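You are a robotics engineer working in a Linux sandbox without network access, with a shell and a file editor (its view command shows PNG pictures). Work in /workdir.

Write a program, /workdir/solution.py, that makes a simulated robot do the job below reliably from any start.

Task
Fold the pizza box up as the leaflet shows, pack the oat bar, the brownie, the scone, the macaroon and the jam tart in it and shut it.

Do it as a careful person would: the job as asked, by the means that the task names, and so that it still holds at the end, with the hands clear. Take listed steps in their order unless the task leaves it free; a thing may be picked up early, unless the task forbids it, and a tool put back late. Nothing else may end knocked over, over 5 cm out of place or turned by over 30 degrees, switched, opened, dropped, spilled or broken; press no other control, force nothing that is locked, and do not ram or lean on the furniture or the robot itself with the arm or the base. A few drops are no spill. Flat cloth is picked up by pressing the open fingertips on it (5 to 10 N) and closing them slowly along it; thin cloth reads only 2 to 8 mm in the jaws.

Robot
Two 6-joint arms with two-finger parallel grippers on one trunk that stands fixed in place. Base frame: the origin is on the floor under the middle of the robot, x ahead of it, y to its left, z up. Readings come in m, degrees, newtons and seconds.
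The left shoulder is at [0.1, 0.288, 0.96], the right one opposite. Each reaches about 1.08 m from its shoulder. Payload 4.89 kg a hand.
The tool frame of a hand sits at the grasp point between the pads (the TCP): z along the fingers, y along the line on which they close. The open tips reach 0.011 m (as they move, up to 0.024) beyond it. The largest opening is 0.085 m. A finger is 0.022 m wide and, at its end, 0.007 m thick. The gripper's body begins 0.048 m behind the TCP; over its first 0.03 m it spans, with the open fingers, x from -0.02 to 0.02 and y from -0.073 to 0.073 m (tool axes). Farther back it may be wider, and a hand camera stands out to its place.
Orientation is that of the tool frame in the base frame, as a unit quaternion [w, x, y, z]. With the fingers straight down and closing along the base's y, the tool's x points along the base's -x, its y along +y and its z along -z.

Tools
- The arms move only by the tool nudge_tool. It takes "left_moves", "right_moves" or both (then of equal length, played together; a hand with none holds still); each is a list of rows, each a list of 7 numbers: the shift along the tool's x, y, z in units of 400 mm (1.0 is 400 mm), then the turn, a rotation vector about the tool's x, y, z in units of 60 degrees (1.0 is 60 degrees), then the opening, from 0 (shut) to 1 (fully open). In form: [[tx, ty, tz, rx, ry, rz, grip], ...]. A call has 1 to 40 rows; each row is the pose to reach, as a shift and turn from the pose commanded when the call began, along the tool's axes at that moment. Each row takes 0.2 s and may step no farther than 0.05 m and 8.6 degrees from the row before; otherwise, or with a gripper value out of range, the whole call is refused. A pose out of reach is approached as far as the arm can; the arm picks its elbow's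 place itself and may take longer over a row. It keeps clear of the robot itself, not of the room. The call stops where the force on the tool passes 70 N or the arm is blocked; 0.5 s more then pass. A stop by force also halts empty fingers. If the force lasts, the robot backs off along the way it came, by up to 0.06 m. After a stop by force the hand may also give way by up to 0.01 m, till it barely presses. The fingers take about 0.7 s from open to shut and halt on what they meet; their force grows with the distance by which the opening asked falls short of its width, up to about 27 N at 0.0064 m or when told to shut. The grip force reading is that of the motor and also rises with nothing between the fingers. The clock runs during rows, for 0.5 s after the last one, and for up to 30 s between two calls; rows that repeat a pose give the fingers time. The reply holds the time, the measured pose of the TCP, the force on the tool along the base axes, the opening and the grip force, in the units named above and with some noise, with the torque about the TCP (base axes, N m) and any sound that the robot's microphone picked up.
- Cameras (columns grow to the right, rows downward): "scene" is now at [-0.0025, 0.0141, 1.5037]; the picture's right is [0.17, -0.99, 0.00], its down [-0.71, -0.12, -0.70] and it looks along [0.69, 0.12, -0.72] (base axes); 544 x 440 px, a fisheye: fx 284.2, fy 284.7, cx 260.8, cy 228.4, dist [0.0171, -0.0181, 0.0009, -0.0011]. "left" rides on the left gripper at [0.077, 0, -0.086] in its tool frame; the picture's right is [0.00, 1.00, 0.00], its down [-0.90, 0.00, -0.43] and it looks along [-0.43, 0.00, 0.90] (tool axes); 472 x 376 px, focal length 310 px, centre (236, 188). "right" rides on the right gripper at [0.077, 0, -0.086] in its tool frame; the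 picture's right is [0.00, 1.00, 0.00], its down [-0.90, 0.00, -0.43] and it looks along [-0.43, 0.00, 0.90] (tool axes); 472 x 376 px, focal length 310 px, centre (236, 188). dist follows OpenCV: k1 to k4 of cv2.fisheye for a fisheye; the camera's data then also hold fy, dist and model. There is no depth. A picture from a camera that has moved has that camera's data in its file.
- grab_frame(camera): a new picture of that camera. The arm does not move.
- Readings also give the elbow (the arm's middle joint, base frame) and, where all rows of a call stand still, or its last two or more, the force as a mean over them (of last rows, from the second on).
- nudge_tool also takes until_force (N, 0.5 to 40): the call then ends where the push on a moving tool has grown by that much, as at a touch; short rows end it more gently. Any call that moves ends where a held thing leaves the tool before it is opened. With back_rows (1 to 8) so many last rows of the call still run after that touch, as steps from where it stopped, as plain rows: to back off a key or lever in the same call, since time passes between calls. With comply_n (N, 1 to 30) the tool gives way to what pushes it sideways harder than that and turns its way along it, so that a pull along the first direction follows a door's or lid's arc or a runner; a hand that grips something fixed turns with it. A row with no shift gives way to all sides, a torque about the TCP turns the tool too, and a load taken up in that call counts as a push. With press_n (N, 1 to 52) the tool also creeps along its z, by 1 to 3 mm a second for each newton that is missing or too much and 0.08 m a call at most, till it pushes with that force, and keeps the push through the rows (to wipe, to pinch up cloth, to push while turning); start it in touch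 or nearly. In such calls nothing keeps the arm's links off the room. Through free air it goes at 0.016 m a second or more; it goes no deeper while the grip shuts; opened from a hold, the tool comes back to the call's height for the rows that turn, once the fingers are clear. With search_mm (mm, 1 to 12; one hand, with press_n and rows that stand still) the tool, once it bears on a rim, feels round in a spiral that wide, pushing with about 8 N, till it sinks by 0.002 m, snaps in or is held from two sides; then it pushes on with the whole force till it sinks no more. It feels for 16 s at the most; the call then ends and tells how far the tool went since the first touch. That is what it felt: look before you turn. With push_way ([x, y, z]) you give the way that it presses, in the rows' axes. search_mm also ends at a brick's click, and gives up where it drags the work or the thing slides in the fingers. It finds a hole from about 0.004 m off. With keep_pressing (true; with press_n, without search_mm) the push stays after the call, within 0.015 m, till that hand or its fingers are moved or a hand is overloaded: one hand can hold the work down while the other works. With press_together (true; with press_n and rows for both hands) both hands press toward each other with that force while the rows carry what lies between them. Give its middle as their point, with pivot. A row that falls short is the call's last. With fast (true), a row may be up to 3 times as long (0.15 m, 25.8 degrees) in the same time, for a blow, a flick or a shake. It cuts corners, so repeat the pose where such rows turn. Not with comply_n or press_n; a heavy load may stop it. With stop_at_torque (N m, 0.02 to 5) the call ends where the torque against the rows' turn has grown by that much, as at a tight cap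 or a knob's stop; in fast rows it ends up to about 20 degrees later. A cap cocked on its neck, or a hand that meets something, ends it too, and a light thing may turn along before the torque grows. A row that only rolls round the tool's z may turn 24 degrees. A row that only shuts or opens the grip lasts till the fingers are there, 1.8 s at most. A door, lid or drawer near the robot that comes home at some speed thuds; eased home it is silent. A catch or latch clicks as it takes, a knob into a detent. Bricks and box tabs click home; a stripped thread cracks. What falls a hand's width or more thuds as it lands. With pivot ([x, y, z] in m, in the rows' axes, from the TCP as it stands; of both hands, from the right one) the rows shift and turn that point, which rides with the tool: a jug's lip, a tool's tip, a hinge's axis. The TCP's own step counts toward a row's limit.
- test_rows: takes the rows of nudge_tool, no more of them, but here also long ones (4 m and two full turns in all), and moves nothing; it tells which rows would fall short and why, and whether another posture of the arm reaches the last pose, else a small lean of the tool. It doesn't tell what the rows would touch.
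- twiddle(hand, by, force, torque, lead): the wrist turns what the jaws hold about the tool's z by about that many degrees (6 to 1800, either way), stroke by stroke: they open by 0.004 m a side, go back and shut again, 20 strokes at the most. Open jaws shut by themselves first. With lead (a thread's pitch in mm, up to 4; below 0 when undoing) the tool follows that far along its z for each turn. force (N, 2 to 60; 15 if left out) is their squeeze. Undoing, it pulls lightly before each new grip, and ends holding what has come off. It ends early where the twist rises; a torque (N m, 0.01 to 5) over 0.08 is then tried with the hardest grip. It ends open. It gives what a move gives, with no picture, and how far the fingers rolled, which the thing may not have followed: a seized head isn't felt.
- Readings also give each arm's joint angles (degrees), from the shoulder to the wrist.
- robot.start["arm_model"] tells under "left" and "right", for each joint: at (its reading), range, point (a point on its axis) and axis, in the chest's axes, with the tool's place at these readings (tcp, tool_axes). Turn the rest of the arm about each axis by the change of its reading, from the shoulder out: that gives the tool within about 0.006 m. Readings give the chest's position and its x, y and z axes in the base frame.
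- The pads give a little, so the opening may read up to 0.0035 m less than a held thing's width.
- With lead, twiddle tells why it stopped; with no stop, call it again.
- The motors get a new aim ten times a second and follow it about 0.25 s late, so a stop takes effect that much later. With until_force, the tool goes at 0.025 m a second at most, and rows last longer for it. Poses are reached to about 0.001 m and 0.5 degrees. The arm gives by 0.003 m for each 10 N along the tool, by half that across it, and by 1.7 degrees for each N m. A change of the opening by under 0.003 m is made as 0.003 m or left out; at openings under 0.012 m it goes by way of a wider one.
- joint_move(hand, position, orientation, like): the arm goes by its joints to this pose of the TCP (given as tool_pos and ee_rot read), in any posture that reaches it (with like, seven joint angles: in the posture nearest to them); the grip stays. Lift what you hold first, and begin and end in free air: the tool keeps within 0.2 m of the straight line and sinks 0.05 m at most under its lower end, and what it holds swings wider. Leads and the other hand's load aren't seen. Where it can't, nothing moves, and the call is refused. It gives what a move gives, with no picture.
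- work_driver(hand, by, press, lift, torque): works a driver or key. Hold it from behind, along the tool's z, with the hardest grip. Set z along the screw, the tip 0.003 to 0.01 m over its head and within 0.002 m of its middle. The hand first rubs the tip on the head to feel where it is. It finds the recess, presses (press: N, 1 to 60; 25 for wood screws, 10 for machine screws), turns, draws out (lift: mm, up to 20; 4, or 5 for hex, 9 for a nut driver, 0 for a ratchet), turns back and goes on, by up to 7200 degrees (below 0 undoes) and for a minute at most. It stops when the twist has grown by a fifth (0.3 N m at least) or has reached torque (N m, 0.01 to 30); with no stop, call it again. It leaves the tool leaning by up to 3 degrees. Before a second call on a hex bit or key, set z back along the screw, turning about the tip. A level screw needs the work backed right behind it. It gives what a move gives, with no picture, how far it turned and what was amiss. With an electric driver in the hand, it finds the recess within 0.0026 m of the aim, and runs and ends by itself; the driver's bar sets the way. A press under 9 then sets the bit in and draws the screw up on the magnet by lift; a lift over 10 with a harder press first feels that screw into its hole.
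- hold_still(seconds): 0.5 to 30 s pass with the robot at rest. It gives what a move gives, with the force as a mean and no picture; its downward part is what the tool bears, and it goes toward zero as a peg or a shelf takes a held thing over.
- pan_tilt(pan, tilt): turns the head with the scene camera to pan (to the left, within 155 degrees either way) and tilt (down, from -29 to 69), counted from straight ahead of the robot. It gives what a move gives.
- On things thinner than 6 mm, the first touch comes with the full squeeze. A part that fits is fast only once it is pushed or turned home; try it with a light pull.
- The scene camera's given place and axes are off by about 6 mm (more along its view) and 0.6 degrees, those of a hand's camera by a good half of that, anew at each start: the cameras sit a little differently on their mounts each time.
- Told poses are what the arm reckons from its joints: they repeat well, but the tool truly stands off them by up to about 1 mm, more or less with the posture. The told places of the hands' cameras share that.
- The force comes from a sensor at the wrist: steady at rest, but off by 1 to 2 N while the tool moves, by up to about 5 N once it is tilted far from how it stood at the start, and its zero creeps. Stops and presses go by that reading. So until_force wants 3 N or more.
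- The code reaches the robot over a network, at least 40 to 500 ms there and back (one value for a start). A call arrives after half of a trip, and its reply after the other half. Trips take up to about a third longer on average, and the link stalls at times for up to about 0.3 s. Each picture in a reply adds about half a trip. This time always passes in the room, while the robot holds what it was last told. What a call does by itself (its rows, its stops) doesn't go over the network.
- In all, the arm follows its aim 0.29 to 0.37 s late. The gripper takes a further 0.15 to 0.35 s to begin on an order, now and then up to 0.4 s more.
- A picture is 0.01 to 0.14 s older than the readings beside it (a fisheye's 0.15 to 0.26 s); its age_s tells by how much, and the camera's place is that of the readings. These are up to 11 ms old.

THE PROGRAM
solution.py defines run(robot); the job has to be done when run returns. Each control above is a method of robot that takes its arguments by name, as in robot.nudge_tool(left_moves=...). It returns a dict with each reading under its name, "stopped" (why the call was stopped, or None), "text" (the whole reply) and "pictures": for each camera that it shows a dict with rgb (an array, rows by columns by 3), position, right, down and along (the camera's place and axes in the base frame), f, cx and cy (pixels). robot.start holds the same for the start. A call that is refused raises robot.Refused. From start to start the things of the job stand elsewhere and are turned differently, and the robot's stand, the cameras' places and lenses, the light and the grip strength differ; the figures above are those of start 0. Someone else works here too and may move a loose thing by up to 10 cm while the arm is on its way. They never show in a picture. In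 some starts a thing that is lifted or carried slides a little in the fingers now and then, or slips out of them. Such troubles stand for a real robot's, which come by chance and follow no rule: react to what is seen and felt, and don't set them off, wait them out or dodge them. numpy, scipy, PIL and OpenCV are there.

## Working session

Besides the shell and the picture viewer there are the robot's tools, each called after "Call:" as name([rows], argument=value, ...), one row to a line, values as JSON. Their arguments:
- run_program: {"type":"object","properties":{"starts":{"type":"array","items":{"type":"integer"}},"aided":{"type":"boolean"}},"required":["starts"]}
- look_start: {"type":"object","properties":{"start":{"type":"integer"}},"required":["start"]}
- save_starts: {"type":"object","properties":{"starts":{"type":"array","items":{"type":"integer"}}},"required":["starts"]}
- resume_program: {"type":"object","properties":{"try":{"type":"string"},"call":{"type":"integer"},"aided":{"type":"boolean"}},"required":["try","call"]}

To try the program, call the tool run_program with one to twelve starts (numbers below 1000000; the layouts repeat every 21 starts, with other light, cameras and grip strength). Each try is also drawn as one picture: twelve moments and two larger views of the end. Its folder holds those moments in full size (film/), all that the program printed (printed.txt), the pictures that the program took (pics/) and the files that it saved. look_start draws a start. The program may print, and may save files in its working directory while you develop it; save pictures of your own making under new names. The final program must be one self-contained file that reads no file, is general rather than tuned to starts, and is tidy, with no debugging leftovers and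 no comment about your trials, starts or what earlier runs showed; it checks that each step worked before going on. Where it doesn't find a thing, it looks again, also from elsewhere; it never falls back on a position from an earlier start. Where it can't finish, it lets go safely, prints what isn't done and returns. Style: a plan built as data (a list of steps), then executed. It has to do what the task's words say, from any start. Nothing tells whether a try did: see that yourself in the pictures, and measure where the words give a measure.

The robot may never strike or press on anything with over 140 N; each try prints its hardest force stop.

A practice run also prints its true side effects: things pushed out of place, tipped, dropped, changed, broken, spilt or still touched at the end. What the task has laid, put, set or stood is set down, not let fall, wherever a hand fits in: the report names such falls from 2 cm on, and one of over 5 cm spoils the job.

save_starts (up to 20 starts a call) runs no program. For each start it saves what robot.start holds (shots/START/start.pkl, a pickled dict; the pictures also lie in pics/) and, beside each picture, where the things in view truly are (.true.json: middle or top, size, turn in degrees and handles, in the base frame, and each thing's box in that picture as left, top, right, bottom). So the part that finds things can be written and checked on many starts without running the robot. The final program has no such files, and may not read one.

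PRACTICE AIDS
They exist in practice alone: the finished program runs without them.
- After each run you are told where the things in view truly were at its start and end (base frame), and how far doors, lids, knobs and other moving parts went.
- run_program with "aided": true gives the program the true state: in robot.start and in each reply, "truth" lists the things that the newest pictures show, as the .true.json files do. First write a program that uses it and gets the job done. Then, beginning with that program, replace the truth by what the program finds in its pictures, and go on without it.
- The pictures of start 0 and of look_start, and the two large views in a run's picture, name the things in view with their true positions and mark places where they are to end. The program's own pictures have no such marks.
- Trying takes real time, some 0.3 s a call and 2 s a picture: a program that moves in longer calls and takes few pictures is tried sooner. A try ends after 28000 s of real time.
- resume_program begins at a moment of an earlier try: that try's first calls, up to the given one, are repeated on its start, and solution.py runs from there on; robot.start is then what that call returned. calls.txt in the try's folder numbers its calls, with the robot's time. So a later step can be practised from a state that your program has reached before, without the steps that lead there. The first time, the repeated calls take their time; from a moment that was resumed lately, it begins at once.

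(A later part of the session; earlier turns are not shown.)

Call:
run_program(starts=[0,1,2,4,5,6,10,18,105,106,110,111])

```text
start 0: the program ran to its end; ended at 490 s after 303 calls; force stops 0; side effects: none; picture: runs/053_start0/film.png
truly, at the start (base frame, m): pizza box middle [0.757, 0.064, 0.741], turned -173.0 degrees; oat bar middle [0.97, 0.447, 0.76], turned -38.0 degrees; pizza box inside top [0.757, 0.063, 0.743], turned -173.0 degrees; brownie middle [0.887, 0.503, 0.762], turned -118.0 degrees; scone middle [0.955, 0.357, 0.763], turned -104.0 degrees; macaroon middle [0.88, 0.403, 0.763], turned 146.0 degrees; jam tart middle [0.809, 0.454, 0.76], turned 146.0 degrees; pizza box right side middle [0.641, 0.049, 0.741], turned to 0.0 degrees (shut 90.0, open 0.0); pizza box right back ear middle [0.657, -0.071, 0.741], turned to 0.0 degrees (shut 90.0, open 0.0); pizza box right front ear middle [0.626, 0.17, 0.741], turned to -0.0 degrees (shut 90.0, open 0.0); pizza box back wall middle [0.773, -0.057, 0.741], turned to -0.0 degrees (shut 90.0, open 0.0); pizza box right lid wing middle [0.683, -0.189, 0.741], turned to 0.0 degrees (shut 90.0, open 0.0); pizza box front wall middle [0.741, 0.185, 0.741], turned to -0.0 degrees (shut 90.0, open 0.0); pizza box wall top middle [0.738, 0.213, 0.741], turned to -0.0 degrees (shut 90.0, open 0.0); pizza box lid middle [0.788, -0.172, 0.741], turned to 0.0 degrees (shut 90.0, open 0.0); pizza box inner wall middle [0.734, 0.241, 0.741], turned to 0.0 degrees (shut 90.0, open 0.0)
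truly, at the end (base frame, m): pizza box middle [0.757, 0.064, 0.741], turned -173.0 degrees; oat bar middle [0.969, 0.446, 0.76], turned -37.0 degrees; pizza box inside top [0.757, 0.063, 0.743], turned -173.0 degrees; brownie middle [0.888, 0.503, 0.762], turned -115.0 degrees; scone middle [0.953, 0.356, 0.763], turned -103.0 degrees; macaroon middle [0.88, 0.403, 0.763], turned 146.0 degrees; jam tart middle [0.809, 0.454, 0.76], turned 146.0 degrees; serving board middle [0.905, 0.44, 0.745], turned -124.0 degrees; pizza box inner wall middle [0.734, 0.241, 0.742], turned to -0.0 degrees (shut 90.0, open 0.0); pizza box wall top middle [0.738, 0.213, 0.741], turned to -0.0 degrees (shut 90.0, open 0.0); pizza box left front ear middle [0.857, 0.201, 0.742], turned to 0.0 degrees (shut 90.0, open 0.0); pizza box front wall middle [0.741, 0.185, 0.741], turned to 0.0 degrees (shut 90.0, open 0.0); pizza box right front ear middle [0.626, 0.17, 0.742], turned to 0.0 degrees (shut 90.0, open 0.0); pizza box left side middle [0.873, 0.079, 0.741], turned to 0.0 degrees (shut 90.0, open 0.0); pizza box right lid wing middle [0.683, -0.189, 0.742], turned to 0.0 degrees (shut 90.0, open 0.0)
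truly, parts that move: pizza box right side turns from 90 (shut) to 0 (open) degrees: 0 at the start, 0 to 0 on the way, 0 at the end; pizza box right back ear turns from 90 (shut) to 0 (open) degrees: 0 at the start, 0 to 0 on the way, 0 at the end; pizza box right front ear turns from 90 (shut) to 0 (open) degrees: -0 at the start, -0 to -0 on the way, 0 at the end; pizza box back wall turns from 90 (shut) to 0 (open) degrees: -0 at the start, -0 to -0 on the way, 0 at the end; pizza box right lid wing turns from 90 (shut) to 0 (open) degrees: 0 at the start, 0 to 0 on the way, 0 at the end; pizza box front wall turns from 90 (shut) to 0 (open) degrees: -0 at the start, -0 to -0 on the way, 0 at the end; pizza box wall top turns from 90 (shut) to 0 (open) degrees: -0 at the start, -0 to -0 on the way, -0 at the end; pizza box lid turns from 90 (shut) to 0 (open) degrees: 0 at the start, 0 to 0 on the way, 0 at the end
The box is folded, packed and shut.

start 1: the program ran to its end; ended at 444 s after 252 calls; force stops 0; side effects: none; picture: runs/053_start1/film.png
truly, at the start (base frame, m): pizza box middle [0.714, 0.07, 0.741], turned -179.0 degrees; oat bar middle [0.871, 0.449, 0.76], turned -17.0 degrees; pizza box inside top [0.715, 0.069, 0.743], turned -179.0 degrees; brownie middle [0.773, 0.471, 0.762], turned -97.0 degrees; scone middle [0.889, 0.36, 0.763], turned -83.0 degrees; macaroon middle [0.803, 0.376, 0.763], turned 167.0 degrees; jam tart middle [0.717, 0.397, 0.76], turned 167.0 degrees; pizza box right back ear middle [0.6, -0.053, 0.741], turned to 0.0 degrees (shut 90.0, open 0.0); pizza box right side middle [0.598, 0.068, 0.741], turned to 0.0 degrees (shut 90.0, open 0.0); pizza box right lid wing middle [0.612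, -0.173, 0.741], turned to 0.0 degrees (shut 90.0, open 0.0); pizza box back wall middle [0.717, -0.051, 0.741], turned to -0.0 degrees (shut 90.0, open 0.0); pizza box lid middle [0.719, -0.168, 0.741], turned to 0.0 degrees (shut 90.0, open 0.0); pizza box right front ear middle [0.596, 0.191, 0.741], turned to -0.0 degrees (shut 90.0, open 0.0); pizza box inner wall middle [0.711, 0.249, 0.741], turned to 0.0 degrees (shut 90.0, open 0.0); pizza box wall top middle [0.712, 0.221, 0.741], turned to -0.0 degrees (shut 90.0, open 0.0); pizza box front wall middle [0.712, 0.192, 0.741], turned to -0.0 degrees (shut 90.0, open 0.0)
truly, at the end (base frame, m): pizza box middle [0.714, 0.07, 0.741], turned -179.0 degrees; oat bar middle [0.869, 0.45, 0.76], turned -16.0 degrees; pizza box inside top [0.715, 0.069, 0.743], turned -179.0 degrees; brownie middle [0.772, 0.473, 0.762], turned -93.0 degrees; scone middle [0.89, 0.36, 0.763], turned -83.0 degrees; macaroon middle [0.803, 0.376, 0.763], turned 167.0 degrees; jam tart middle [0.718, 0.397, 0.76], turned 168.0 degrees; serving board middle [0.813, 0.419, 0.745], turned -103.0 degrees; pizza box inner wall middle [0.711, 0.249, 0.741], turned to -0.0 degrees (shut 90.0, open 0.0); pizza box wall top middle [0.712, 0.221, 0.741], turned to -0.0 degrees (shut 90.0, open 0.0); pizza box front wall middle [0.712, 0.192, 0.741], turned to -0.0 degrees (shut 90.0, open 0.0); pizza box left front ear middle [0.829, 0.195, 0.742], turned to 0.0 degrees (shut 90.0, open 0.0); pizza box right front ear middle [0.596, 0.191, 0.742], turned to 0.0 degrees (shut 90.0, open 0.0); pizza box left side middle [0.831, 0.073, 0.741], turned to 0.0 degrees (shut 90.0, open 0.0); pizza box right side middle [0.598, 0.068, 0.741],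 turned to 0.0 degrees (shut 90.0, open 0.0); pizza box right lid wing middle [0.612, -0.173, 0.742], turned to 0.0 degrees (shut 90.0, open 0.0)
truly, parts that move: pizza box right back ear turns from 90 (shut) to 0 (open) degrees: 0 at the start, 0 to 0 on the way, 0 at the end; pizza box right side turns from 90 (shut) to 0 (open) degrees: 0 at the start, 0 to 0 on the way, 0 at the end; pizza box right lid wing turns from 90 (shut) to 0 (open) degrees: 0 at the start, 0 to 0 on the way, 0 at the end; pizza box back wall turns from 90 (shut) to 0 (open) degrees: -0 at the start, -0 to -0 on the way, 0 at the end; pizza box lid turns from 90 (shut) to 0 (open) degrees: 0 at the start, 0 to 0 on the way, 0 at the end; pizza box right front ear turns from 90 (shut) to 0 (open) degrees: -0 at the start, -0 to -0 on the way, 0 at the end; pizza box inner wall turns from 90 (shut) to 0 (open) degrees: 0 at the start, 0 to 0 on the way, -0 at the end; pizza box wall top turns from 90 (shut) to 0 (open) degrees: -0 at the start, -0 to -0 on the way, -0 at the end
oat bar it is out of reach
The box is folded, packed and shut.

start 2: the program ran to its end; ended at 468 s after 293 calls; force stops 0; side effects: none; picture: runs/053_start2/film.png
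truly, at the start (base frame, m): pizza box middle [0.767, 0.078, 0.741], turned 171.0 degrees; oat bar middle [0.858, 0.36, 0.76], turned -158.0 degrees; pizza box inside top [0.767, 0.077, 0.743], turned 171.0 degrees; brownie middle [0.948, 0.404, 0.762], turned 122.0 degrees; scone middle [0.787, 0.418, 0.763], turned 136.0 degrees; macaroon middle [0.865, 0.459, 0.763], turned 26.0 degrees; jam tart middle [0.945, 0.496, 0.76], turned 26.0 degrees; pizza box right back ear middle [0.633, -0.023, 0.741], turned to 0.0 degrees (shut 90.0, open 0.0); pizza box right lid wing middle [0.624, -0.144, 0.741], turned to 0.0 degrees (shut 90.0, open 0.0); pizza box right side middle [0.652, 0.097, 0.741], turned to 0.0 degrees (shut 90.0, open 0.0); pizza box back wall middle [0.748, -0.042, 0.741], turned to -0.0 degrees (shut 90.0, open 0.0); pizza box lid middle [0.73, -0.157, 0.741], turned to 0.0 degrees (shut 90.0, open 0.0); pizza box right front ear middle [0.671, 0.218, 0.741], turned to -0.0 degrees (shut 90.0, open 0.0); pizza box lid flap middle [0.712, -0.267, 0.741], turned to 0.0 degrees (shut 90.0, open 0.0); pizza box left back ear middle [0.863, -0.059, 0.741], turned to 0.0 degrees (shut 90.0, open 0.0); pizza box left lid wing middle [0.835, -0.177, 0.741], turned to 0.0 degrees (shut 90.0, open 0.0)
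truly, at the end (base frame, m): pizza box middle [0.767, 0.078, 0.741], turned 171.0 degrees; oat bar middle [0.858, 0.363, 0.76], turned -158.0 degrees; pizza box inside top [0.767, 0.077, 0.743], turned 171.0 degrees; brownie middle [0.946, 0.405, 0.762], turned 123.0 degrees; scone middle [0.788, 0.417, 0.763], turned 139.0 degrees; macaroon middle [0.865, 0.459, 0.763], turned 26.0 degrees; jam tart middle [0.944, 0.497, 0.76], turned 26.0 degrees; serving board middle [0.884, 0.42, 0.745], turned 116.0 degrees; pizza box inner wall middle [0.795, 0.254, 0.741], turned to -0.0 degrees (shut 90.0, open 0.0); pizza box wall top middle [0.79, 0.227, 0.741], turned to -0.0 degrees (shut 90.0, open 0.0); pizza box left front ear middle [0.901, 0.181, 0.742], turned to -0.0 degrees (shut 90.0, open 0.0); pizza box front wall middle [0.786, 0.199, 0.741], turned to -0.0 degrees (shut 90.0, open 0.0); pizza box right front ear middle [0.671, 0.218, 0.742], turned to -0.0 degrees (shut 90.0, open 0.0); pizza box lid flap middle [0.712, -0.267, 0.741], turned to 0.0 degrees (shut 90.0, open 0.0); pizza box right lid wing middle [0.624, -0.144, 0.742], turned to -0.0 degrees (shut 90.0, open 0.0)
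truly, parts that move: pizza box right back ear turns from 90 (shut) to 0 (open) degrees: 0 at the start, 0 to 0 on the way, 0 at the end; pizza box right lid wing turns from 90 (shut) to 0 (open) degrees: 0 at the start, 0 to 0 on the way, -0 at the end; pizza box right side turns from 90 (shut) to 0 (open) degrees: 0 at the start, 0 to 0 on the way, 0 at the end; pizza box back wall turns from 90 (shut) to 0 (open) degrees: -0 at the start, -0 to -0 on the way, 0 at the end; pizza box lid turns from 90 (shut) to 0 (open) degrees: 0 at the start, 0 to 0 on the way, 0 at the end; pizza box right front ear turns from 90 (shut) to 0 (open) degrees: -0 at the start, -0 to -0 on the way, -0 at the end; pizza box lid flap turns from 90 (shut) to 0 (open) degrees: 0 at the start, 0 to 0 on the way, 0 at the end; pizza box left back ear turns from 90 (shut) to 0 (open) degrees: 0 at the start, 0 to 0 on the way, 0 at the end
The box is folded, packed and shut.

start 4: the program ran to its end; ended at 337 s after 206 calls; force stops 0; side effects: none; picture: runs/053_start4/film.png
truly, at the start (base frame, m): pizza box middle [0.792, 0.004, 0.741], turned 173.0 degrees; oat bar middle [0.842, 0.466, 0.76], turned 79.0 degrees; pizza box inside top [0.792, 0.003, 0.743], turned 173.0 degrees; brownie middle [0.829, 0.367, 0.762], turned -1.0 degrees; scone middle [0.929, 0.494, 0.763], turned 13.0 degrees; macaroon middle [0.921, 0.406, 0.763], turned -97.0 degrees; jam tart middle [0.908, 0.319, 0.76], turned -97.0 degrees; pizza box right back ear middle [0.663, -0.102, 0.741], turned to 0.0 degrees (shut 90.0, open 0.0); pizza box right lid wing middle [0.658, -0.223, 0.741], turned to 0.0 degrees (shut 90.0, open 0.0); pizza box right side middle [0.677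, 0.018, 0.741], turned to 0.0 degrees (shut 90.0, open 0.0); pizza box back wall middle [0.778, -0.116, 0.741], turned to -0.0 degrees (shut 90.0, open 0.0); pizza box lid middle [0.765, -0.232, 0.741], turned to 0.0 degrees (shut 90.0, open 0.0); pizza box right front ear middle [0.691, 0.14, 0.741], turned to -0.0 degrees (shut 90.0, open 0.0); pizza box lid flap middle [0.751, -0.343, 0.741], turned to 0.0 degrees (shut 90.0, open 0.0); pizza box left back ear middle [0.894, -0.13, 0.741], turned to 0.0 degrees (shut 90.0, open 0.0); pizza box front wall middle [0.807, 0.125, 0.741], turned to -0.0 degrees (shut 90.0, open 0.0)
truly, at the end (base frame, m): pizza box middle [0.792, 0.004, 0.741], turned 173.0 degrees; oat bar middle [0.841, 0.467, 0.76], turned 79.0 degrees; pizza box inside top [0.792, 0.003, 0.743], turned 173.0 degrees; brownie middle [0.828, 0.367, 0.762], turned 0.0 degrees; scone middle [0.928, 0.494, 0.763], turned 14.0 degrees; macaroon middle [0.921, 0.406, 0.763], turned -97.0 degrees; jam tart middle [0.881, 0.332, 0.76], turned -92.0 degrees; serving board middle [0.877, 0.412, 0.745], turned -7.0 degrees; pizza box inner wall middle [0.813, 0.181, 0.742], turned to -0.0 degrees (shut 90.0, open 0.0); pizza box wall top middle [0.81, 0.154, 0.742], turned to -0.0 degrees (shut 90.0, open 0.0); pizza box left front ear middle [0.922, 0.112, 0.742], turned to 0.0 degrees (shut 90.0, open 0.0); pizza box front wall middle [0.807, 0.125, 0.741], turned to 0.0 degrees (shut 90.0, open 0.0); pizza box right front ear middle [0.691, 0.14, 0.742], turned to 0.0 degrees (shut 90.0, open 0.0); pizza box left side middle [0.908, -0.009, 0.741], turned to 0.0 degrees (shut 90.0, open 0.0); leaflet middle [1.034, -0.02, 0.888], turned -90.0 degrees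; pizza box right side middle [0.677, 0.018, 0.741], turned to 0.0 degrees (shut 90.0, open 0.0)
truly, parts that move: pizza box right back ear turns from 90 (shut) to 0 (open) degrees: 0 at the start, 0 to 0 on the way, 0 at the end; pizza box right lid wing turns from 90 (shut) to 0 (open) degrees: 0 at the start, 0 to 0 on the way, 0 at the end; pizza box right side turns from 90 (shut) to 0 (open) degrees: 0 at the start, 0 to 0 on the way, 0 at the end; pizza box back wall turns from 90 (shut) to 0 (open) degrees: -0 at the start, -0 to -0 on the way, 0 at the end; pizza box lid turns from 90 (shut) to 0 (open) degrees: 0 at the start, 0 to 0 on the way, 0 at the end; pizza box right front ear turns from 90 (shut) to 0 (open) degrees: -0 at the start, -0 to -0 on the way, 0 at the end; pizza box lid flap turns from 90 (shut) to 0 (open) degrees: 0 at the start, 0 to 0 on the way, 0 at the end; pizza box left back ear turns from 90 (shut) to 0 (open) degrees: 0 at the start, 0 to 0 on the way, 0 at the end
oat bar it is out of reach
jam tart down
The box is folded, packed and shut.

start 5: the program ran to its end; ended at 548 s after 299 calls; force stops 0; side effects: bake scone broken; picture: runs/053_start5/film.png
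truly, at the start (base frame, m): pizza box middle [0.785, 0.035, 0.741], turned -175.0 degrees; oat bar middle [0.769, 0.463, 0.76], turned 128.0 degrees; pizza box inside top [0.786, 0.033, 0.743], turned -175.0 degrees; brownie middle [0.836, 0.389, 0.762], turned 48.0 degrees; scone middle [0.805, 0.547, 0.763], turned 62.0 degrees; macaroon middle [0.866, 0.484, 0.763], turned -48.0 degrees; jam tart middle [0.924, 0.417, 0.76], turned -48.0 degrees; pizza box right back ear middle [0.68, -0.096, 0.741], turned to 0.0 degrees (shut 90.0, open 0.0); pizza box right side middle [0.669, 0.025, 0.741], turned to 0.0 degrees (shut 90.0, open 0.0); pizza box right lid wing middle [0.701, -0.215, 0.741], turned to 0.0 degrees (shut 90.0, open 0.0); pizza box back wall middle [0.796, -0.086, 0.741], turned to -0.0 degrees (shut 90.0, open 0.0); pizza box right front ear middle [0.658, 0.147, 0.741], turned to -0.0 degrees (shut 90.0, open 0.0); pizza box lid middle [0.807, -0.202, 0.741], turned to 0.0 degrees (shut 90.0, open 0.0); pizza box front wall middle [0.775, 0.156, 0.741], turned to -0.0 degrees (shut 90.0, open 0.0); pizza box left back ear middle [0.912, -0.075, 0.741], turned to 0.0 degrees (shut 90.0, open 0.0); pizza box wall top middle [0.772, 0.185, 0.741], turned to -0.0 degrees (shut 90.0, open 0.0)
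truly, at the end (base frame, m): pizza box middle [0.785, 0.035, 0.741], turned -175.0 degrees; oat bar middle [0.77, 0.463, 0.76], turned 129.0 degrees; pizza box inside top [0.786, 0.033, 0.743], turned -175.0 degrees; brownie middle [0.836, 0.388, 0.762], turned 48.0 degrees; macaroon middle [0.866, 0.484, 0.763], turned -48.0 degrees; jam tart middle [0.924, 0.417, 0.76], turned -48.0 degrees; serving board middle [0.834, 0.454, 0.745], turned 42.0 degrees; pizza box left front ear middle [0.891, 0.167, 0.742], turned to 0.0 degrees (shut 90.0, open 0.0); pizza box inner wall middle [0.77, 0.212, 0.741], turned to -0.0 degrees (shut 90.0, open 0.0); pizza box wall top middle [0.772, 0.185, 0.741], turned to -0.0 degrees (shut 90.0, open 0.0); pizza box front wall middle [0.775, 0.156, 0.741], turned to -0.0 degrees (shut 90.0, open 0.0); pizza box left side middle [0.902, 0.045, 0.741], turned to 0.0 degrees (shut 90.0, open 0.0); pizza box right front ear middle [0.658, 0.147, 0.742], turned to 0.0 degrees (shut 90.0, open 0.0); leaflet middle [1.034, 0.03, 0.888], turned -90.0 degrees; pizza box right lid wing middle [0.701, -0.215, 0.742], turned to 0.0 degrees (shut 90.0, open 0.0)
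truly, parts that move: pizza box right back ear turns from 90 (shut) to 0 (open) degrees: 0 at the start, 0 to 0 on the way, 0 at the end; pizza box right side turns from 90 (shut) to 0 (open) degrees: 0 at the start, 0 to 0 on the way, 0 at the end; pizza box right lid wing turns from 90 (shut) to 0 (open) degrees: 0 at the start, 0 to 0 on the way, 0 at the end; pizza box back wall turns from 90 (shut) to 0 (open) degrees: -0 at the start, -0 to -0 on the way, 0 at the end; pizza box right front ear turns from 90 (shut) to 0 (open) degrees: -0 at the start, -0 to -0 on the way, 0 at the end; pizza box lid turns from 90 (shut) to 0 (open) degrees: 0 at the start, 0 to 0 on the way, 0 at the end; pizza box front wall turns from 90 (shut) to 0 (open) degrees: -0 at the start, -0 to -0 on the way, -0 at the end; pizza box left back ear turns from 90 (shut) to 0 (open) degrees: 0 at the start, 0 to 0 on the way, 0 at the end
The box is folded, packed and shut.

start 6: the program ran to its end; ended at 516 s after 299 calls; force stops 0; side effects: none; picture: runs/053_start6/film.png
truly, at the start (base frame, m): pizza box middle [0.774, 0.055, 0.741], turned 178.0 degrees; oat bar middle [0.85, 0.407, 0.76], turned -146.0 degrees; pizza box inside top [0.774, 0.053, 0.743], turned 178.0 degrees; brownie middle [0.928, 0.47, 0.762], turned 134.0 degrees; scone middle [0.768, 0.449, 0.763], turned 148.0 degrees; macaroon middle [0.835, 0.506, 0.763], turned 38.0 degrees; jam tart middle [0.905, 0.559, 0.76], turned 38.0 degrees; pizza box right back ear middle [0.652, -0.061, 0.741], turned to 0.0 degrees (shut 90.0, open 0.0); pizza box right lid wing middle [0.657, -0.182, 0.741], turned to 0.0 degrees (shut 90.0, open 0.0); pizza box right side middle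 [0.657, 0.06, 0.741], turned to 0.0 degrees (shut 90.0, open 0.0); pizza box right front ear middle [0.663, 0.182, 0.741], turned to -0.0 degrees (shut 90.0, open 0.0); serving board middle [0.863, 0.471, 0.745], turned 128.0 degrees; pizza box inner wall middle [0.782, 0.233, 0.741], turned to 0.0 degrees (shut 90.0, open 0.0); pizza box back wall middle [0.769, -0.067, 0.741], turned to -0.0 degrees (shut 90.0, open 0.0); pizza box lid middle [0.764, -0.183, 0.741], turned to 0.0 degrees (shut 90.0, open 0.0); pizza box wall top middle [0.781, 0.205, 0.741], turned to -0.0 degrees (shut 90.0, open 0.0)
truly, at the end (base frame, m): pizza box middle [0.774, 0.055, 0.741], turned 178.0 degrees; oat bar middle [0.851, 0.407, 0.76], turned -145.0 degrees; pizza box inside top [0.774, 0.053, 0.743], turned 178.0 degrees; brownie middle [0.929, 0.468, 0.762], turned 134.0 degrees; scone middle [0.769, 0.448, 0.763], turned 149.0 degrees; macaroon middle [0.835, 0.506, 0.763], turned 38.0 degrees; jam tart middle [0.906, 0.561, 0.76], turned 39.0 degrees; serving board middle [0.863, 0.471, 0.745], turned 128.0 degrees; pizza box inner wall middle [0.782, 0.233, 0.741], turned to -0.0 degrees (shut 90.0, open 0.0); pizza box wall top middle [0.781, 0.205, 0.741], turned to -0.0 degrees (shut 90.0, open 0.0); pizza box right lid wing middle [0.657, -0.182, 0.742], turned to 0.0 degrees (shut 90.0, open 0.0); pizza box left front ear middle [0.896, 0.172, 0.742], turned to 0.0 degrees (shut 90.0, open 0.0); pizza box front wall middle [0.779, 0.177, 0.741], turned to -0.0 degrees (shut 90.0, open 0.0); pizza box lid flap middle [0.759, -0.295, 0.741], turned to 0.0 degrees (shut 90.0, open 0.0)
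truly, parts that move: pizza box right back ear turns from 90 (shut) to 0 (open) degrees: 0 at the start, 0 to 0 on the way, 0 at the end; pizza box right lid wing turns from 90 (shut) to 0 (open) degrees: 0 at the start, 0 to 0 on the way, 0 at the end; pizza box right side turns from 90 (shut) to 0 (open) degrees: 0 at the start, 0 to 0 on the way, 0 at the end; pizza box right front ear turns from 90 (shut) to 0 (open) degrees: -0 at the start, -0 to -0 on the way, 0 at the end; pizza box inner wall turns from 90 (shut) to 0 (open) degrees: 0 at the start, 0 to 0 on the way, -0 at the end; pizza box back wall turns from 90 (shut) to 0 (open) degrees: -0 at the start, -0 to -0 on the way, 0 at the end; pizza box lid turns from 90 (shut) to 0 (open) degrees: 0 at the start, 0 to 0 on the way, 0 at the end; pizza box wall top turns from 90 (shut) to 0 (open) degrees: -0 at the start, -0 to -0 on the way, -0 at the end
The box is folded, packed and shut.

start 10: the program ran to its end; ended at 432 s after 258 calls; force stops 0; side effects: none; picture: runs/053_start10/film.png
truly, at the start (base frame, m): pizza box middle [0.763, 0.003, 0.741], turned -180.0 degrees; oat bar middle [0.866, 0.435, 0.76], turned -18.0 degrees; pizza box inside top [0.763, 0.001, 0.743], turned -180.0 degrees; brownie middle [0.769, 0.458, 0.762], turned -98.0 degrees; scone middle [0.883, 0.345, 0.763], turned -84.0 degrees; macaroon middle [0.797, 0.363, 0.763], turned 166.0 degrees; jam tart middle [0.712, 0.386, 0.76], turned 166.0 degrees; pizza box right back ear middle [0.648, -0.119, 0.741], turned to 0.0 degrees (shut 90.0, open 0.0); pizza box right side middle [0.647, 0.002, 0.741], turned to 0.0 degrees (shut 90.0, open 0.0); pizza box right lid wing middle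 [0.658, -0.24, 0.741], turned to 0.0 degrees (shut 90.0, open 0.0); pizza box back wall middle [0.764, -0.119, 0.741], turned to -0.0 degrees (shut 90.0, open 0.0); pizza box right front ear middle [0.646, 0.124, 0.741], turned to -0.0 degrees (shut 90.0, open 0.0); pizza box lid middle [0.765, -0.236, 0.741], turned to 0.0 degrees (shut 90.0, open 0.0); pizza box front wall middle [0.763, 0.124, 0.741], turned to -0.0 degrees (shut 90.0, open 0.0); serving board middle [0.807, 0.406, 0.745], turned -104.0 degrees
truly, at the end (base frame, m): pizza box middle [0.763, 0.003, 0.741], turned -180.0 degrees; oat bar middle [0.84, 0.41, 0.76], turned -23.0 degrees; pizza box inside top [0.763, 0.001, 0.743], turned -180.0 degrees; brownie middle [0.768, 0.456, 0.762], turned -98.0 degrees; scone middle [0.882, 0.345, 0.763], turned -83.0 degrees; macaroon middle [0.797, 0.363, 0.763], turned 166.0 degrees; jam tart middle [0.712, 0.385, 0.76], turned 166.0 degrees; serving board middle [0.807, 0.406, 0.745], turned -104.0 degrees; pizza box inner wall middle [0.762, 0.181, 0.741], turned to -0.0 degrees (shut 90.0, open 0.0); pizza box wall top middle [0.762, 0.153, 0.741], turned to -0.0 degrees (shut 90.0, open 0.0); pizza box front wall middle [0.763, 0.124, 0.741], turned to -0.0 degrees (shut 90.0, open 0.0); pizza box right front ear middle [0.646, 0.124, 0.742], turned to 0.0 degrees (shut 90.0, open 0.0); pizza box left front ear middle [0.879, 0.126, 0.742], turned to 0.0 degrees (shut 90.0, open 0.0); pizza box right side middle [0.647, 0.002, 0.741], turned to 0.0 degrees (shut 90.0, open 0.0); pizza box right lid wing middle [0.658, -0.24, 0.742], turned to 0.0 degrees (shut 90.0, open 0.0); pizza box left side middle [0.88, 0.003, 0.741], turned to 0.0 degrees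 (shut 90.0, open 0.0)
truly, parts that move: pizza box right back ear turns from 90 (shut) to 0 (open) degrees: 0 at the start, 0 to 0 on the way, 0 at the end; pizza box right side turns from 90 (shut) to 0 (open) degrees: 0 at the start, 0 to 0 on the way, 0 at the end; pizza box right lid wing turns from 90 (shut) to 0 (open) degrees: 0 at the start, 0 to 0 on the way, 0 at the end; pizza box back wall turns from 90 (shut) to 0 (open) degrees: -0 at the start, -0 to -0 on the way, 0 at the end; pizza box right front ear turns from 90 (shut) to 0 (open) degrees: -0 at the start, -0 to -0 on the way, 0 at the end; pizza box lid turns from 90 (shut) to 0 (open) degrees: 0 at the start, 0 to 0 on the way, 0 at the end; pizza box front wall turns from 90 (shut) to 0 (open) degrees: -0 at the start, -0 to -0 on the way, -0 at the end; pizza box wall top turns from 90 (shut) to 0 (open) degrees: -0 at the start, -0 to -0 on the way, -0 at the end
oat bar down
The box is folded, packed and shut.

start 18: the program ran to its end; ended at 380 s after 253 calls; force stops 0; side effects: none; picture: runs/053_start18/film.png
truly, at the start (base frame, m): pizza box middle [0.773, 0.007, 0.741], turned 179.0 degrees; oat bar middle [0.881, 0.526, 0.76], turned 84.0 degrees; pizza box inside top [0.773, 0.005, 0.743], turned 179.0 degrees; brownie middle [0.877, 0.426, 0.762], turned 4.0 degrees; scone middle [0.965, 0.561, 0.763], turned 18.0 degrees; macaroon middle [0.965, 0.473, 0.763], turned -92.0 degrees; jam tart middle [0.96, 0.385, 0.76], turned -92.0 degrees; pizza box right side middle [0.657, 0.01, 0.741], turned to 0.0 degrees (shut 90.0, open 0.0); pizza box right front ear middle [0.66, 0.133, 0.741], turned to -0.0 degrees (shut 90.0, open 0.0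); pizza box right back ear middle [0.654, -0.111, 0.741], turned to 0.0 degrees (shut 90.0, open 0.0); pizza box front wall middle [0.776, 0.129, 0.741], turned to -0.0 degrees (shut 90.0, open 0.0); pizza box wall top middle [0.777, 0.157, 0.741], turned to -0.0 degrees (shut 90.0, open 0.0); pizza box back wall middle [0.77, -0.115, 0.741], turned to -0.0 degrees (shut 90.0, open 0.0); pizza box inner wall middle [0.778, 0.185, 0.741], turned to 0.0 degrees (shut 90.0, open 0.0); pizza box right lid wing middle [0.66, -0.232, 0.741], turned to 0.0 degrees (shut 90.0, open 0.0)
truly, at the end (base frame, m): pizza box middle [0.773, 0.007, 0.741], turned 179.0 degrees; pizza box inside top [0.773, 0.005, 0.743], turned 179.0 degrees; brownie middle [0.876, 0.426, 0.762], turned 4.0 degrees; macaroon middle [0.965, 0.473, 0.763], turned -92.0 degrees; jam tart middle [0.959, 0.386, 0.76], turned -92.0 degrees; serving board middle [0.921, 0.475, 0.745], turned -2.0 degrees; pizza box left front ear middle [0.893, 0.127, 0.742], turned to 0.0 degrees (shut 90.0, open 0.0); pizza box inner wall middle [0.778, 0.185, 0.741], turned to -0.0 degrees (shut 90.0, open 0.0); pizza box wall top middle [0.777, 0.157, 0.741], turned to -0.0 degrees (shut 90.0, open 0.0); pizza box front wall middle [0.776, 0.129, 0.741], turned to -0.0 degrees (shut 90.0, open 0.0); leaflet middle [1.04, 0.009, 0.888], turned -90.0 degrees; pizza box right lid wing middle [0.66, -0.232, 0.742], turned to 0.0 degrees (shut 90.0, open 0.0); pizza box left side middle [0.89, 0.004, 0.742], turned to 0.0 degrees (shut 90.0, open 0.0); pizza box right front ear middle [0.66, 0.133, 0.742], turned to 0.0 degrees (shut 90.0, open 0.0); pizza box right back ear middle [0.654, -0.111, 0.742], turned to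 0.0 degrees (shut 90.0, open 0.0)
truly, parts that move: pizza box right side turns from 90 (shut) to 0 (open) degrees: 0 at the start, 0 to 0 on the way, 0 at the end; pizza box right front ear turns from 90 (shut) to 0 (open) degrees: -0 at the start, -0 to -0 on the way, 0 at the end; pizza box right back ear turns from 90 (shut) to 0 (open) degrees: 0 at the start, 0 to 0 on the way, 0 at the end; pizza box front wall turns from 90 (shut) to 0 (open) degrees: -0 at the start, -0 to -0 on the way, -0 at the end; pizza box wall top turns from 90 (shut) to 0 (open) degrees: -0 at the start, -0 to -0 on the way, -0 at the end; pizza box back wall turns from 90 (shut) to 0 (open) degrees: -0 at the start, -0 to -0 on the way, 0 at the end; pizza box inner wall turns from 90 (shut) to 0 (open) degrees: 0 at the start, 0 to 0 on the way, -0 at the end; pizza box right lid wing turns from 90 (shut) to 0 (open) degrees: 0 at the start, 0 to 0 on the way, 0 at the end
oat bar it is out of reach
The box is folded, packed and shut.

start 105: the program ran to its end; ended at 519 s after 302 calls; force stops 0; side effects: none; picture: runs/053_start105/film.png
truly, at the start (base frame, m): pizza box middle [0.757, 0.064, 0.741], turned -173.0 degrees; oat bar middle [0.97, 0.447, 0.76], turned -38.0 degrees; pizza box inside top [0.757, 0.063, 0.743], turned -173.0 degrees; brownie middle [0.887, 0.503, 0.762], turned -118.0 degrees; scone middle [0.955, 0.357, 0.763], turned -104.0 degrees; macaroon middle [0.88, 0.403, 0.763], turned 146.0 degrees; jam tart middle [0.809, 0.454, 0.76], turned 146.0 degrees; pizza box right side middle [0.641, 0.049, 0.741], turned to 0.0 degrees (shut 90.0, open 0.0); pizza box right back ear middle [0.657, -0.071, 0.741],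 turned to 0.0 degrees (shut 90.0, open 0.0); pizza box right front ear middle [0.626, 0.17, 0.741], turned to -0.0 degrees (shut 90.0, open 0.0); pizza box back wall middle [0.773, -0.057, 0.741], turned to -0.0 degrees (shut 90.0, open 0.0); pizza box front wall middle [0.741, 0.185, 0.741], turned to -0.0 degrees (shut 90.0, open 0.0); pizza box right lid wing middle [0.683, -0.189, 0.741], turned to 0.0 degrees (shut 90.0, open 0.0); pizza box wall top middle [0.738, 0.213, 0.741], turned to -0.0 degrees (shut 90.0, open 0.0); pizza box inner wall middle [0.734, 0.241, 0.741], turned to 0.0 degrees (shut 90.0, open 0.0); pizza box lid middle [0.788, -0.172, 0.741], turned to 0.0 degrees (shut 90.0, open 0.0)
truly, at the end (base frame, m): pizza box middle [0.757, 0.064, 0.741], turned -173.0 degrees; oat bar middle [0.971, 0.447, 0.76], turned -36.0 degrees; pizza box inside top [0.757, 0.063, 0.743], turned -173.0 degrees; brownie middle [0.889, 0.502, 0.762], turned -120.0 degrees; scone middle [0.956, 0.356, 0.763], turned -103.0 degrees; macaroon middle [0.88, 0.403, 0.763], turned 146.0 degrees; jam tart middle [0.809, 0.454, 0.76], turned 146.0 degrees; serving board middle [0.905, 0.44, 0.745], turned -124.0 degrees; pizza box inner wall middle [0.734, 0.241, 0.741], turned to -0.0 degrees (shut 90.0, open 0.0); pizza box wall top middle [0.738, 0.213, 0.741], turned to -0.0 degrees (shut 90.0, open 0.0); pizza box left front ear middle [0.857, 0.201, 0.742], turned to 0.0 degrees (shut 90.0, open 0.0); pizza box front wall middle [0.741, 0.185, 0.741], turned to 0.0 degrees (shut 90.0, open 0.0); pizza box right front ear middle [0.626, 0.17, 0.742], turned to 0.0 degrees (shut 90.0, open 0.0); pizza box left side middle [0.873, 0.079, 0.741], turned to 0.0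 degrees (shut 90.0, open 0.0); pizza box right lid wing middle [0.683, -0.189, 0.742], turned to 0.0 degrees (shut 90.0, open 0.0)
truly, parts that move: pizza box right side turns from 90 (shut) to 0 (open) degrees: 0 at the start, 0 to 0 on the way, 0 at the end; pizza box right back ear turns from 90 (shut) to 0 (open) degrees: 0 at the start, 0 to 0 on the way, 0 at the end; pizza box right front ear turns from 90 (shut) to 0 (open) degrees: -0 at the start, -0 to -0 on the way, 0 at the end; pizza box back wall turns from 90 (shut) to 0 (open) degrees: -0 at the start, -0 to -0 on the way, 0 at the end; pizza box front wall turns from 90 (shut) to 0 (open) degrees: -0 at the start, -0 to -0 on the way, 0 at the end; pizza box right lid wing turns from 90 (shut) to 0 (open) degrees: 0 at the start, 0 to 0 on the way, 0 at the end; pizza box wall top turns from 90 (shut) to 0 (open) degrees: -0 at the start, -0 to -0 on the way, -0 at the end; pizza box inner wall turns from 90 (shut) to 0 (open) degrees: 0 at the start, 0 to 0 on the way, -0 at the end
The box is folded, packed and shut.

start 106: the program ran to its end; ended at 416 s after 252 calls; force stops 0; side effects: none; picture: runs/053_start106/film.png
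truly, at the start (base frame, m): pizza box middle [0.714, 0.07, 0.741], turned -179.0 degrees; oat bar middle [0.871, 0.449, 0.76], turned -17.0 degrees; pizza box inside top [0.715, 0.069, 0.743], turned -179.0 degrees; brownie middle [0.773, 0.471, 0.762], turned -97.0 degrees; scone middle [0.889, 0.36, 0.763], turned -83.0 degrees; macaroon middle [0.803, 0.376, 0.763], turned 167.0 degrees; jam tart middle [0.717, 0.397, 0.76], turned 167.0 degrees; pizza box right back ear middle [0.6, -0.053, 0.741], turned to 0.0 degrees (shut 90.0, open 0.0); pizza box right lid wing middle [0.612, -0.173, 0.741], turned to 0.0 degrees (shut 90.0, open 0.0); pizza box right side middle [0.598, 0.068, 0.741], turned to 0.0 degrees (shut 90.0, open 0.0); pizza box back wall middle [0.717, -0.051, 0.741], turned to -0.0 degrees (shut 90.0, open 0.0); pizza box lid middle [0.719, -0.168, 0.741], turned to 0.0 degrees (shut 90.0, open 0.0); pizza box right front ear middle [0.596, 0.191, 0.741], turned to -0.0 degrees (shut 90.0, open 0.0); pizza box lid flap middle [0.721, -0.28, 0.741], turned to 0.0 degrees (shut 90.0, open 0.0); pizza box left back ear middle [0.833, -0.049, 0.741], turned to 0.0 degrees (shut 90.0, open 0.0); pizza box left lid wing middle [0.826, -0.169, 0.741], turned to 0.0 degrees (shut 90.0, open 0.0)
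truly, at the end (base frame, m): pizza box middle [0.714, 0.07, 0.741], turned -179.0 degrees; oat bar middle [0.87, 0.45, 0.76], turned -16.0 degrees; pizza box inside top [0.715, 0.069, 0.743], turned -179.0 degrees; brownie middle [0.772, 0.472, 0.762], turned -97.0 degrees; scone middle [0.891, 0.36, 0.763], turned -84.0 degrees; macaroon middle [0.803, 0.376, 0.763], turned 167.0 degrees; jam tart middle [0.744, 0.412, 0.76], turned 169.0 degrees; serving board middle [0.813, 0.419, 0.745], turned -103.0 degrees; pizza box inner wall middle [0.711, 0.249, 0.742], turned to -0.0 degrees (shut 90.0, open 0.0); pizza box wall top middle [0.712, 0.221, 0.742], turned to -0.0 degrees (shut 90.0, open 0.0); pizza box front wall middle [0.712, 0.192, 0.741], turned to 0.0 degrees (shut 90.0, open 0.0); pizza box left front ear middle [0.829, 0.195, 0.742], turned to 0.0 degrees (shut 90.0, open 0.0); pizza box right front ear middle [0.596, 0.191, 0.742], turned to 0.0 degrees (shut 90.0, open 0.0); pizza box left side middle [0.831, 0.073, 0.741], turned to 0.0 degrees (shut 90.0, open 0.0); pizza box right side middle [0.598, 0.068, 0.741], turned to 0.0 degrees (shut 90.0, open 0.0); pizza box right lid wing middle [0.612, -0.173, 0.742], turned to 0.0 degrees (shut 90.0, open 0.0)
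truly, parts that move: pizza box right back ear turns from 90 (shut) to 0 (open) degrees: 0 at the start, 0 to 0 on the way, 0 at the end; pizza box right lid wing turns from 90 (shut) to 0 (open) degrees: 0 at the start, 0 to 0 on the way, 0 at the end; pizza box right side turns from 90 (shut) to 0 (open) degrees: 0 at the start, 0 to 0 on the way, 0 at the end; pizza box back wall turns from 90 (shut) to 0 (open) degrees: -0 at the start, -0 to -0 on the way, 0 at the end; pizza box lid turns from 90 (shut) to 0 (open) degrees: 0 at the start, 0 to 0 on the way, 0 at the end; pizza box right front ear turns from 90 (shut) to 0 (open) degrees: -0 at the start, -0 to -0 on the way, 0 at the end; pizza box lid flap turns from 90 (shut) to 0 (open) degrees: 0 at the start, 0 to 0 on the way, 0 at the end; pizza box left back ear turns from 90 (shut) to 0 (open) degrees: 0 at the start, 0 to 0 on the way, 0 at the end
oat bar it is out of reach
The box is folded, packed and shut.

start 110: the program ran to its end; ended at 464 s after 299 calls; force stops 0; side effects: bake scone broken; bake brownie broken; picture: runs/053_start110/film.png
truly, at the start (base frame, m): pizza box middle [0.785, 0.035, 0.741], turned -175.0 degrees; oat bar middle [0.769, 0.463, 0.76], turned 128.0 degrees; pizza box inside top [0.786, 0.033, 0.743], turned -175.0 degrees; brownie middle [0.836, 0.389, 0.762], turned 48.0 degrees; scone middle [0.805, 0.547, 0.763], turned 62.0 degrees; macaroon middle [0.866, 0.484, 0.763], turned -48.0 degrees; jam tart middle [0.924, 0.417, 0.76], turned -48.0 degrees; pizza box right back ear middle [0.68, -0.096, 0.741], turned to 0.0 degrees (shut 90.0, open 0.0); pizza box right side middle [0.669, 0.025, 0.741], turned to 0.0 degrees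 (shut 90.0, open 0.0); pizza box right lid wing middle [0.701, -0.215, 0.741], turned to 0.0 degrees (shut 90.0, open 0.0); pizza box right front ear middle [0.658, 0.147, 0.741], turned to -0.0 degrees (shut 90.0, open 0.0); pizza box back wall middle [0.796, -0.086, 0.741], turned to -0.0 degrees (shut 90.0, open 0.0); pizza box lid middle [0.807, -0.202, 0.741], turned to 0.0 degrees (shut 90.0, open 0.0); pizza box front wall middle [0.775, 0.156, 0.741], turned to -0.0 degrees (shut 90.0, open 0.0); pizza box wall top middle [0.772, 0.185, 0.741], turned to -0.0 degrees (shut 90.0, open 0.0); pizza box inner wall middle [0.77, 0.212, 0.741], turned to 0.0 degrees (shut 90.0, open 0.0)
truly, at the end (base frame, m): pizza box middle [0.785, 0.035, 0.741], turned -175.0 degrees; oat bar middle [0.797, 0.472, 0.76], turned 129.0 degrees; pizza box inside top [0.786, 0.033, 0.743], turned -175.0 degrees; brownie middle [0.836, 0.389, 0.762], turned 49.0 degrees; macaroon middle [0.866, 0.484, 0.763], turned -48.0 degrees; jam tart middle [0.923, 0.418, 0.76], turned -48.0 degrees; serving board middle [0.834, 0.454, 0.745], turned 42.0 degrees; pizza box left front ear middle [0.891, 0.167, 0.742], turned to -0.0 degrees (shut 90.0, open 0.0); pizza box inner wall middle [0.77, 0.212, 0.741], turned to -0.0 degrees (shut 90.0, open 0.0); pizza box wall top middle [0.772, 0.185, 0.741], turned to -0.0 degrees (shut 90.0, open 0.0); pizza box front wall middle [0.775, 0.156, 0.741], turned to -0.0 degrees (shut 90.0, open 0.0); pizza box left side middle [0.902, 0.045, 0.741], turned to 0.0 degrees (shut 90.0, open 0.0); pizza box right front ear middle [0.658, 0.147, 0.742], turned to -0.0 degrees (shut 90.0, open 0.0); leaflet middle [1.034, 0.03, 0.888], turned -90.0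 degrees; pizza box right lid wing middle [0.701, -0.215, 0.741], turned to 0.0 degrees (shut 90.0, open 0.0)
truly, parts that move: pizza box right back ear turns from 90 (shut) to 0 (open) degrees: 0 at the start, 0 to 0 on the way, 0 at the end; pizza box right side turns from 90 (shut) to 0 (open) degrees: 0 at the start, 0 to 0 on the way, 0 at the end; pizza box right lid wing turns from 90 (shut) to 0 (open) degrees: 0 at the start, 0 to 0 on the way, 0 at the end; pizza box right front ear turns from 90 (shut) to 0 (open) degrees: -0 at the start, -0 to -0 on the way, -0 at the end; pizza box back wall turns from 90 (shut) to 0 (open) degrees: -0 at the start, -0 to -0 on the way, 0 at the end; pizza box lid turns from 90 (shut) to 0 (open) degrees: 0 at the start, 0 to 0 on the way, 0 at the end; pizza box front wall turns from 90 (shut) to 0 (open) degrees: -0 at the start, -0 to -0 on the way, -0 at the end; pizza box wall top turns from 90 (shut) to 0 (open) degrees: -0 at the start, -0 to -0 on the way, -0 at the end
The box is folded, packed and shut.

start 111: the program ran to its end; ended at 487 s after 304 calls; force stops 0; side effects: bake scone broken; picture: runs/053_start111/film.png
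truly, at the start (base frame, m): pizza box middle [0.774, 0.055, 0.741], turned 178.0 degrees; oat bar middle [0.85, 0.407, 0.76], turned -146.0 degrees; pizza box inside top [0.774, 0.053, 0.743], turned 178.0 degrees; brownie middle [0.928, 0.47, 0.762], turned 134.0 degrees; scone middle [0.768, 0.449, 0.763], turned 148.0 degrees; macaroon middle [0.835, 0.506, 0.763], turned 38.0 degrees; jam tart middle [0.905, 0.559, 0.76], turned 38.0 degrees; pizza box right side middle [0.657, 0.06, 0.741], turned to 0.0 degrees (shut 90.0, open 0.0); pizza box right back ear middle [0.652, -0.061, 0.741], turned to 0.0 degrees (shut 90.0, open 0.0); pizza box right front ear middle [0.663, 0.182, 0.741], turned to -0.0 degrees (shut 90.0, open 0.0); pizza box back wall middle [0.769, -0.067, 0.741], turned to -0.0 degrees (shut 90.0, open 0.0); pizza box right lid wing middle [0.657, -0.182, 0.741], turned to 0.0 degrees (shut 90.0, open 0.0); pizza box inner wall middle [0.782, 0.233, 0.741], turned to 0.0 degrees (shut 90.0, open 0.0); pizza box front wall middle [0.779, 0.177, 0.741], turned to -0.0 degrees (shut 90.0, open 0.0); pizza box wall top middle [0.781, 0.205, 0.741], turned to -0.0 degrees (shut 90.0, open 0.0); serving board middle [0.863, 0.471, 0.745], turned 128.0 degrees
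truly, at the end (base frame, m): pizza box middle [0.774, 0.055, 0.741], turned 178.0 degrees; oat bar middle [0.849, 0.409, 0.76], turned -145.0 degrees; pizza box inside top [0.774, 0.053, 0.743], turned 178.0 degrees; brownie middle [0.927, 0.47, 0.762], turned 135.0 degrees; scone middle [0.769, 0.449, 0.763], turned 151.0 degrees; macaroon middle [0.835, 0.506, 0.763], turned 38.0 degrees; jam tart middle [0.905, 0.56, 0.76], turned 38.0 degrees; serving board middle [0.863, 0.471, 0.745], turned 128.0 degrees; pizza box inner wall middle [0.782, 0.233, 0.741], turned to -0.0 degrees (shut 90.0, open 0.0); pizza box wall top middle [0.781, 0.205, 0.741], turned to -0.0 degrees (shut 90.0, open 0.0); pizza box right lid wing middle [0.657, -0.182, 0.742], turned to 0.0 degrees (shut 90.0, open 0.0); pizza box left front ear middle [0.896, 0.172, 0.742], turned to 0.0 degrees (shut 90.0, open 0.0); pizza box front wall middle [0.779, 0.177, 0.741], turned to -0.0 degrees (shut 90.0, open 0.0); pizza box lid flap middle [0.759, -0.295, 0.741], turned to 0.0 degrees (shut 90.0, open 0.0)
truly, parts that move: pizza box right side turns from 90 (shut) to 0 (open) degrees: 0 at the start, 0 to 0 on the way, 0 at the end; pizza box right back ear turns from 90 (shut) to 0 (open) degrees: 0 at the start, 0 to 0 on the way, 0 at the end; pizza box right front ear turns from 90 (shut) to 0 (open) degrees: -0 at the start, -0 to -0 on the way, 0 at the end; pizza box back wall turns from 90 (shut) to 0 (open) degrees: -0 at the start, -0 to -0 on the way, 0 at the end; pizza box right lid wing turns from 90 (shut) to 0 (open) degrees: 0 at the start, 0 to 0 on the way, 0 at the end; pizza box inner wall turns from 90 (shut) to 0 (open) degrees: 0 at the start, 0 to 0 on the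 way, -0 at the end; pizza box front wall turns from 90 (shut) to 0 (open) degrees: -0 at the start, -0 to -0 on the way, -0 at the end; pizza box wall top turns from 90 (shut) to 0 (open) degrees: -0 at the start, -0 to -0 on the way, -0 at the end
The box is folded, packed and shut.
```

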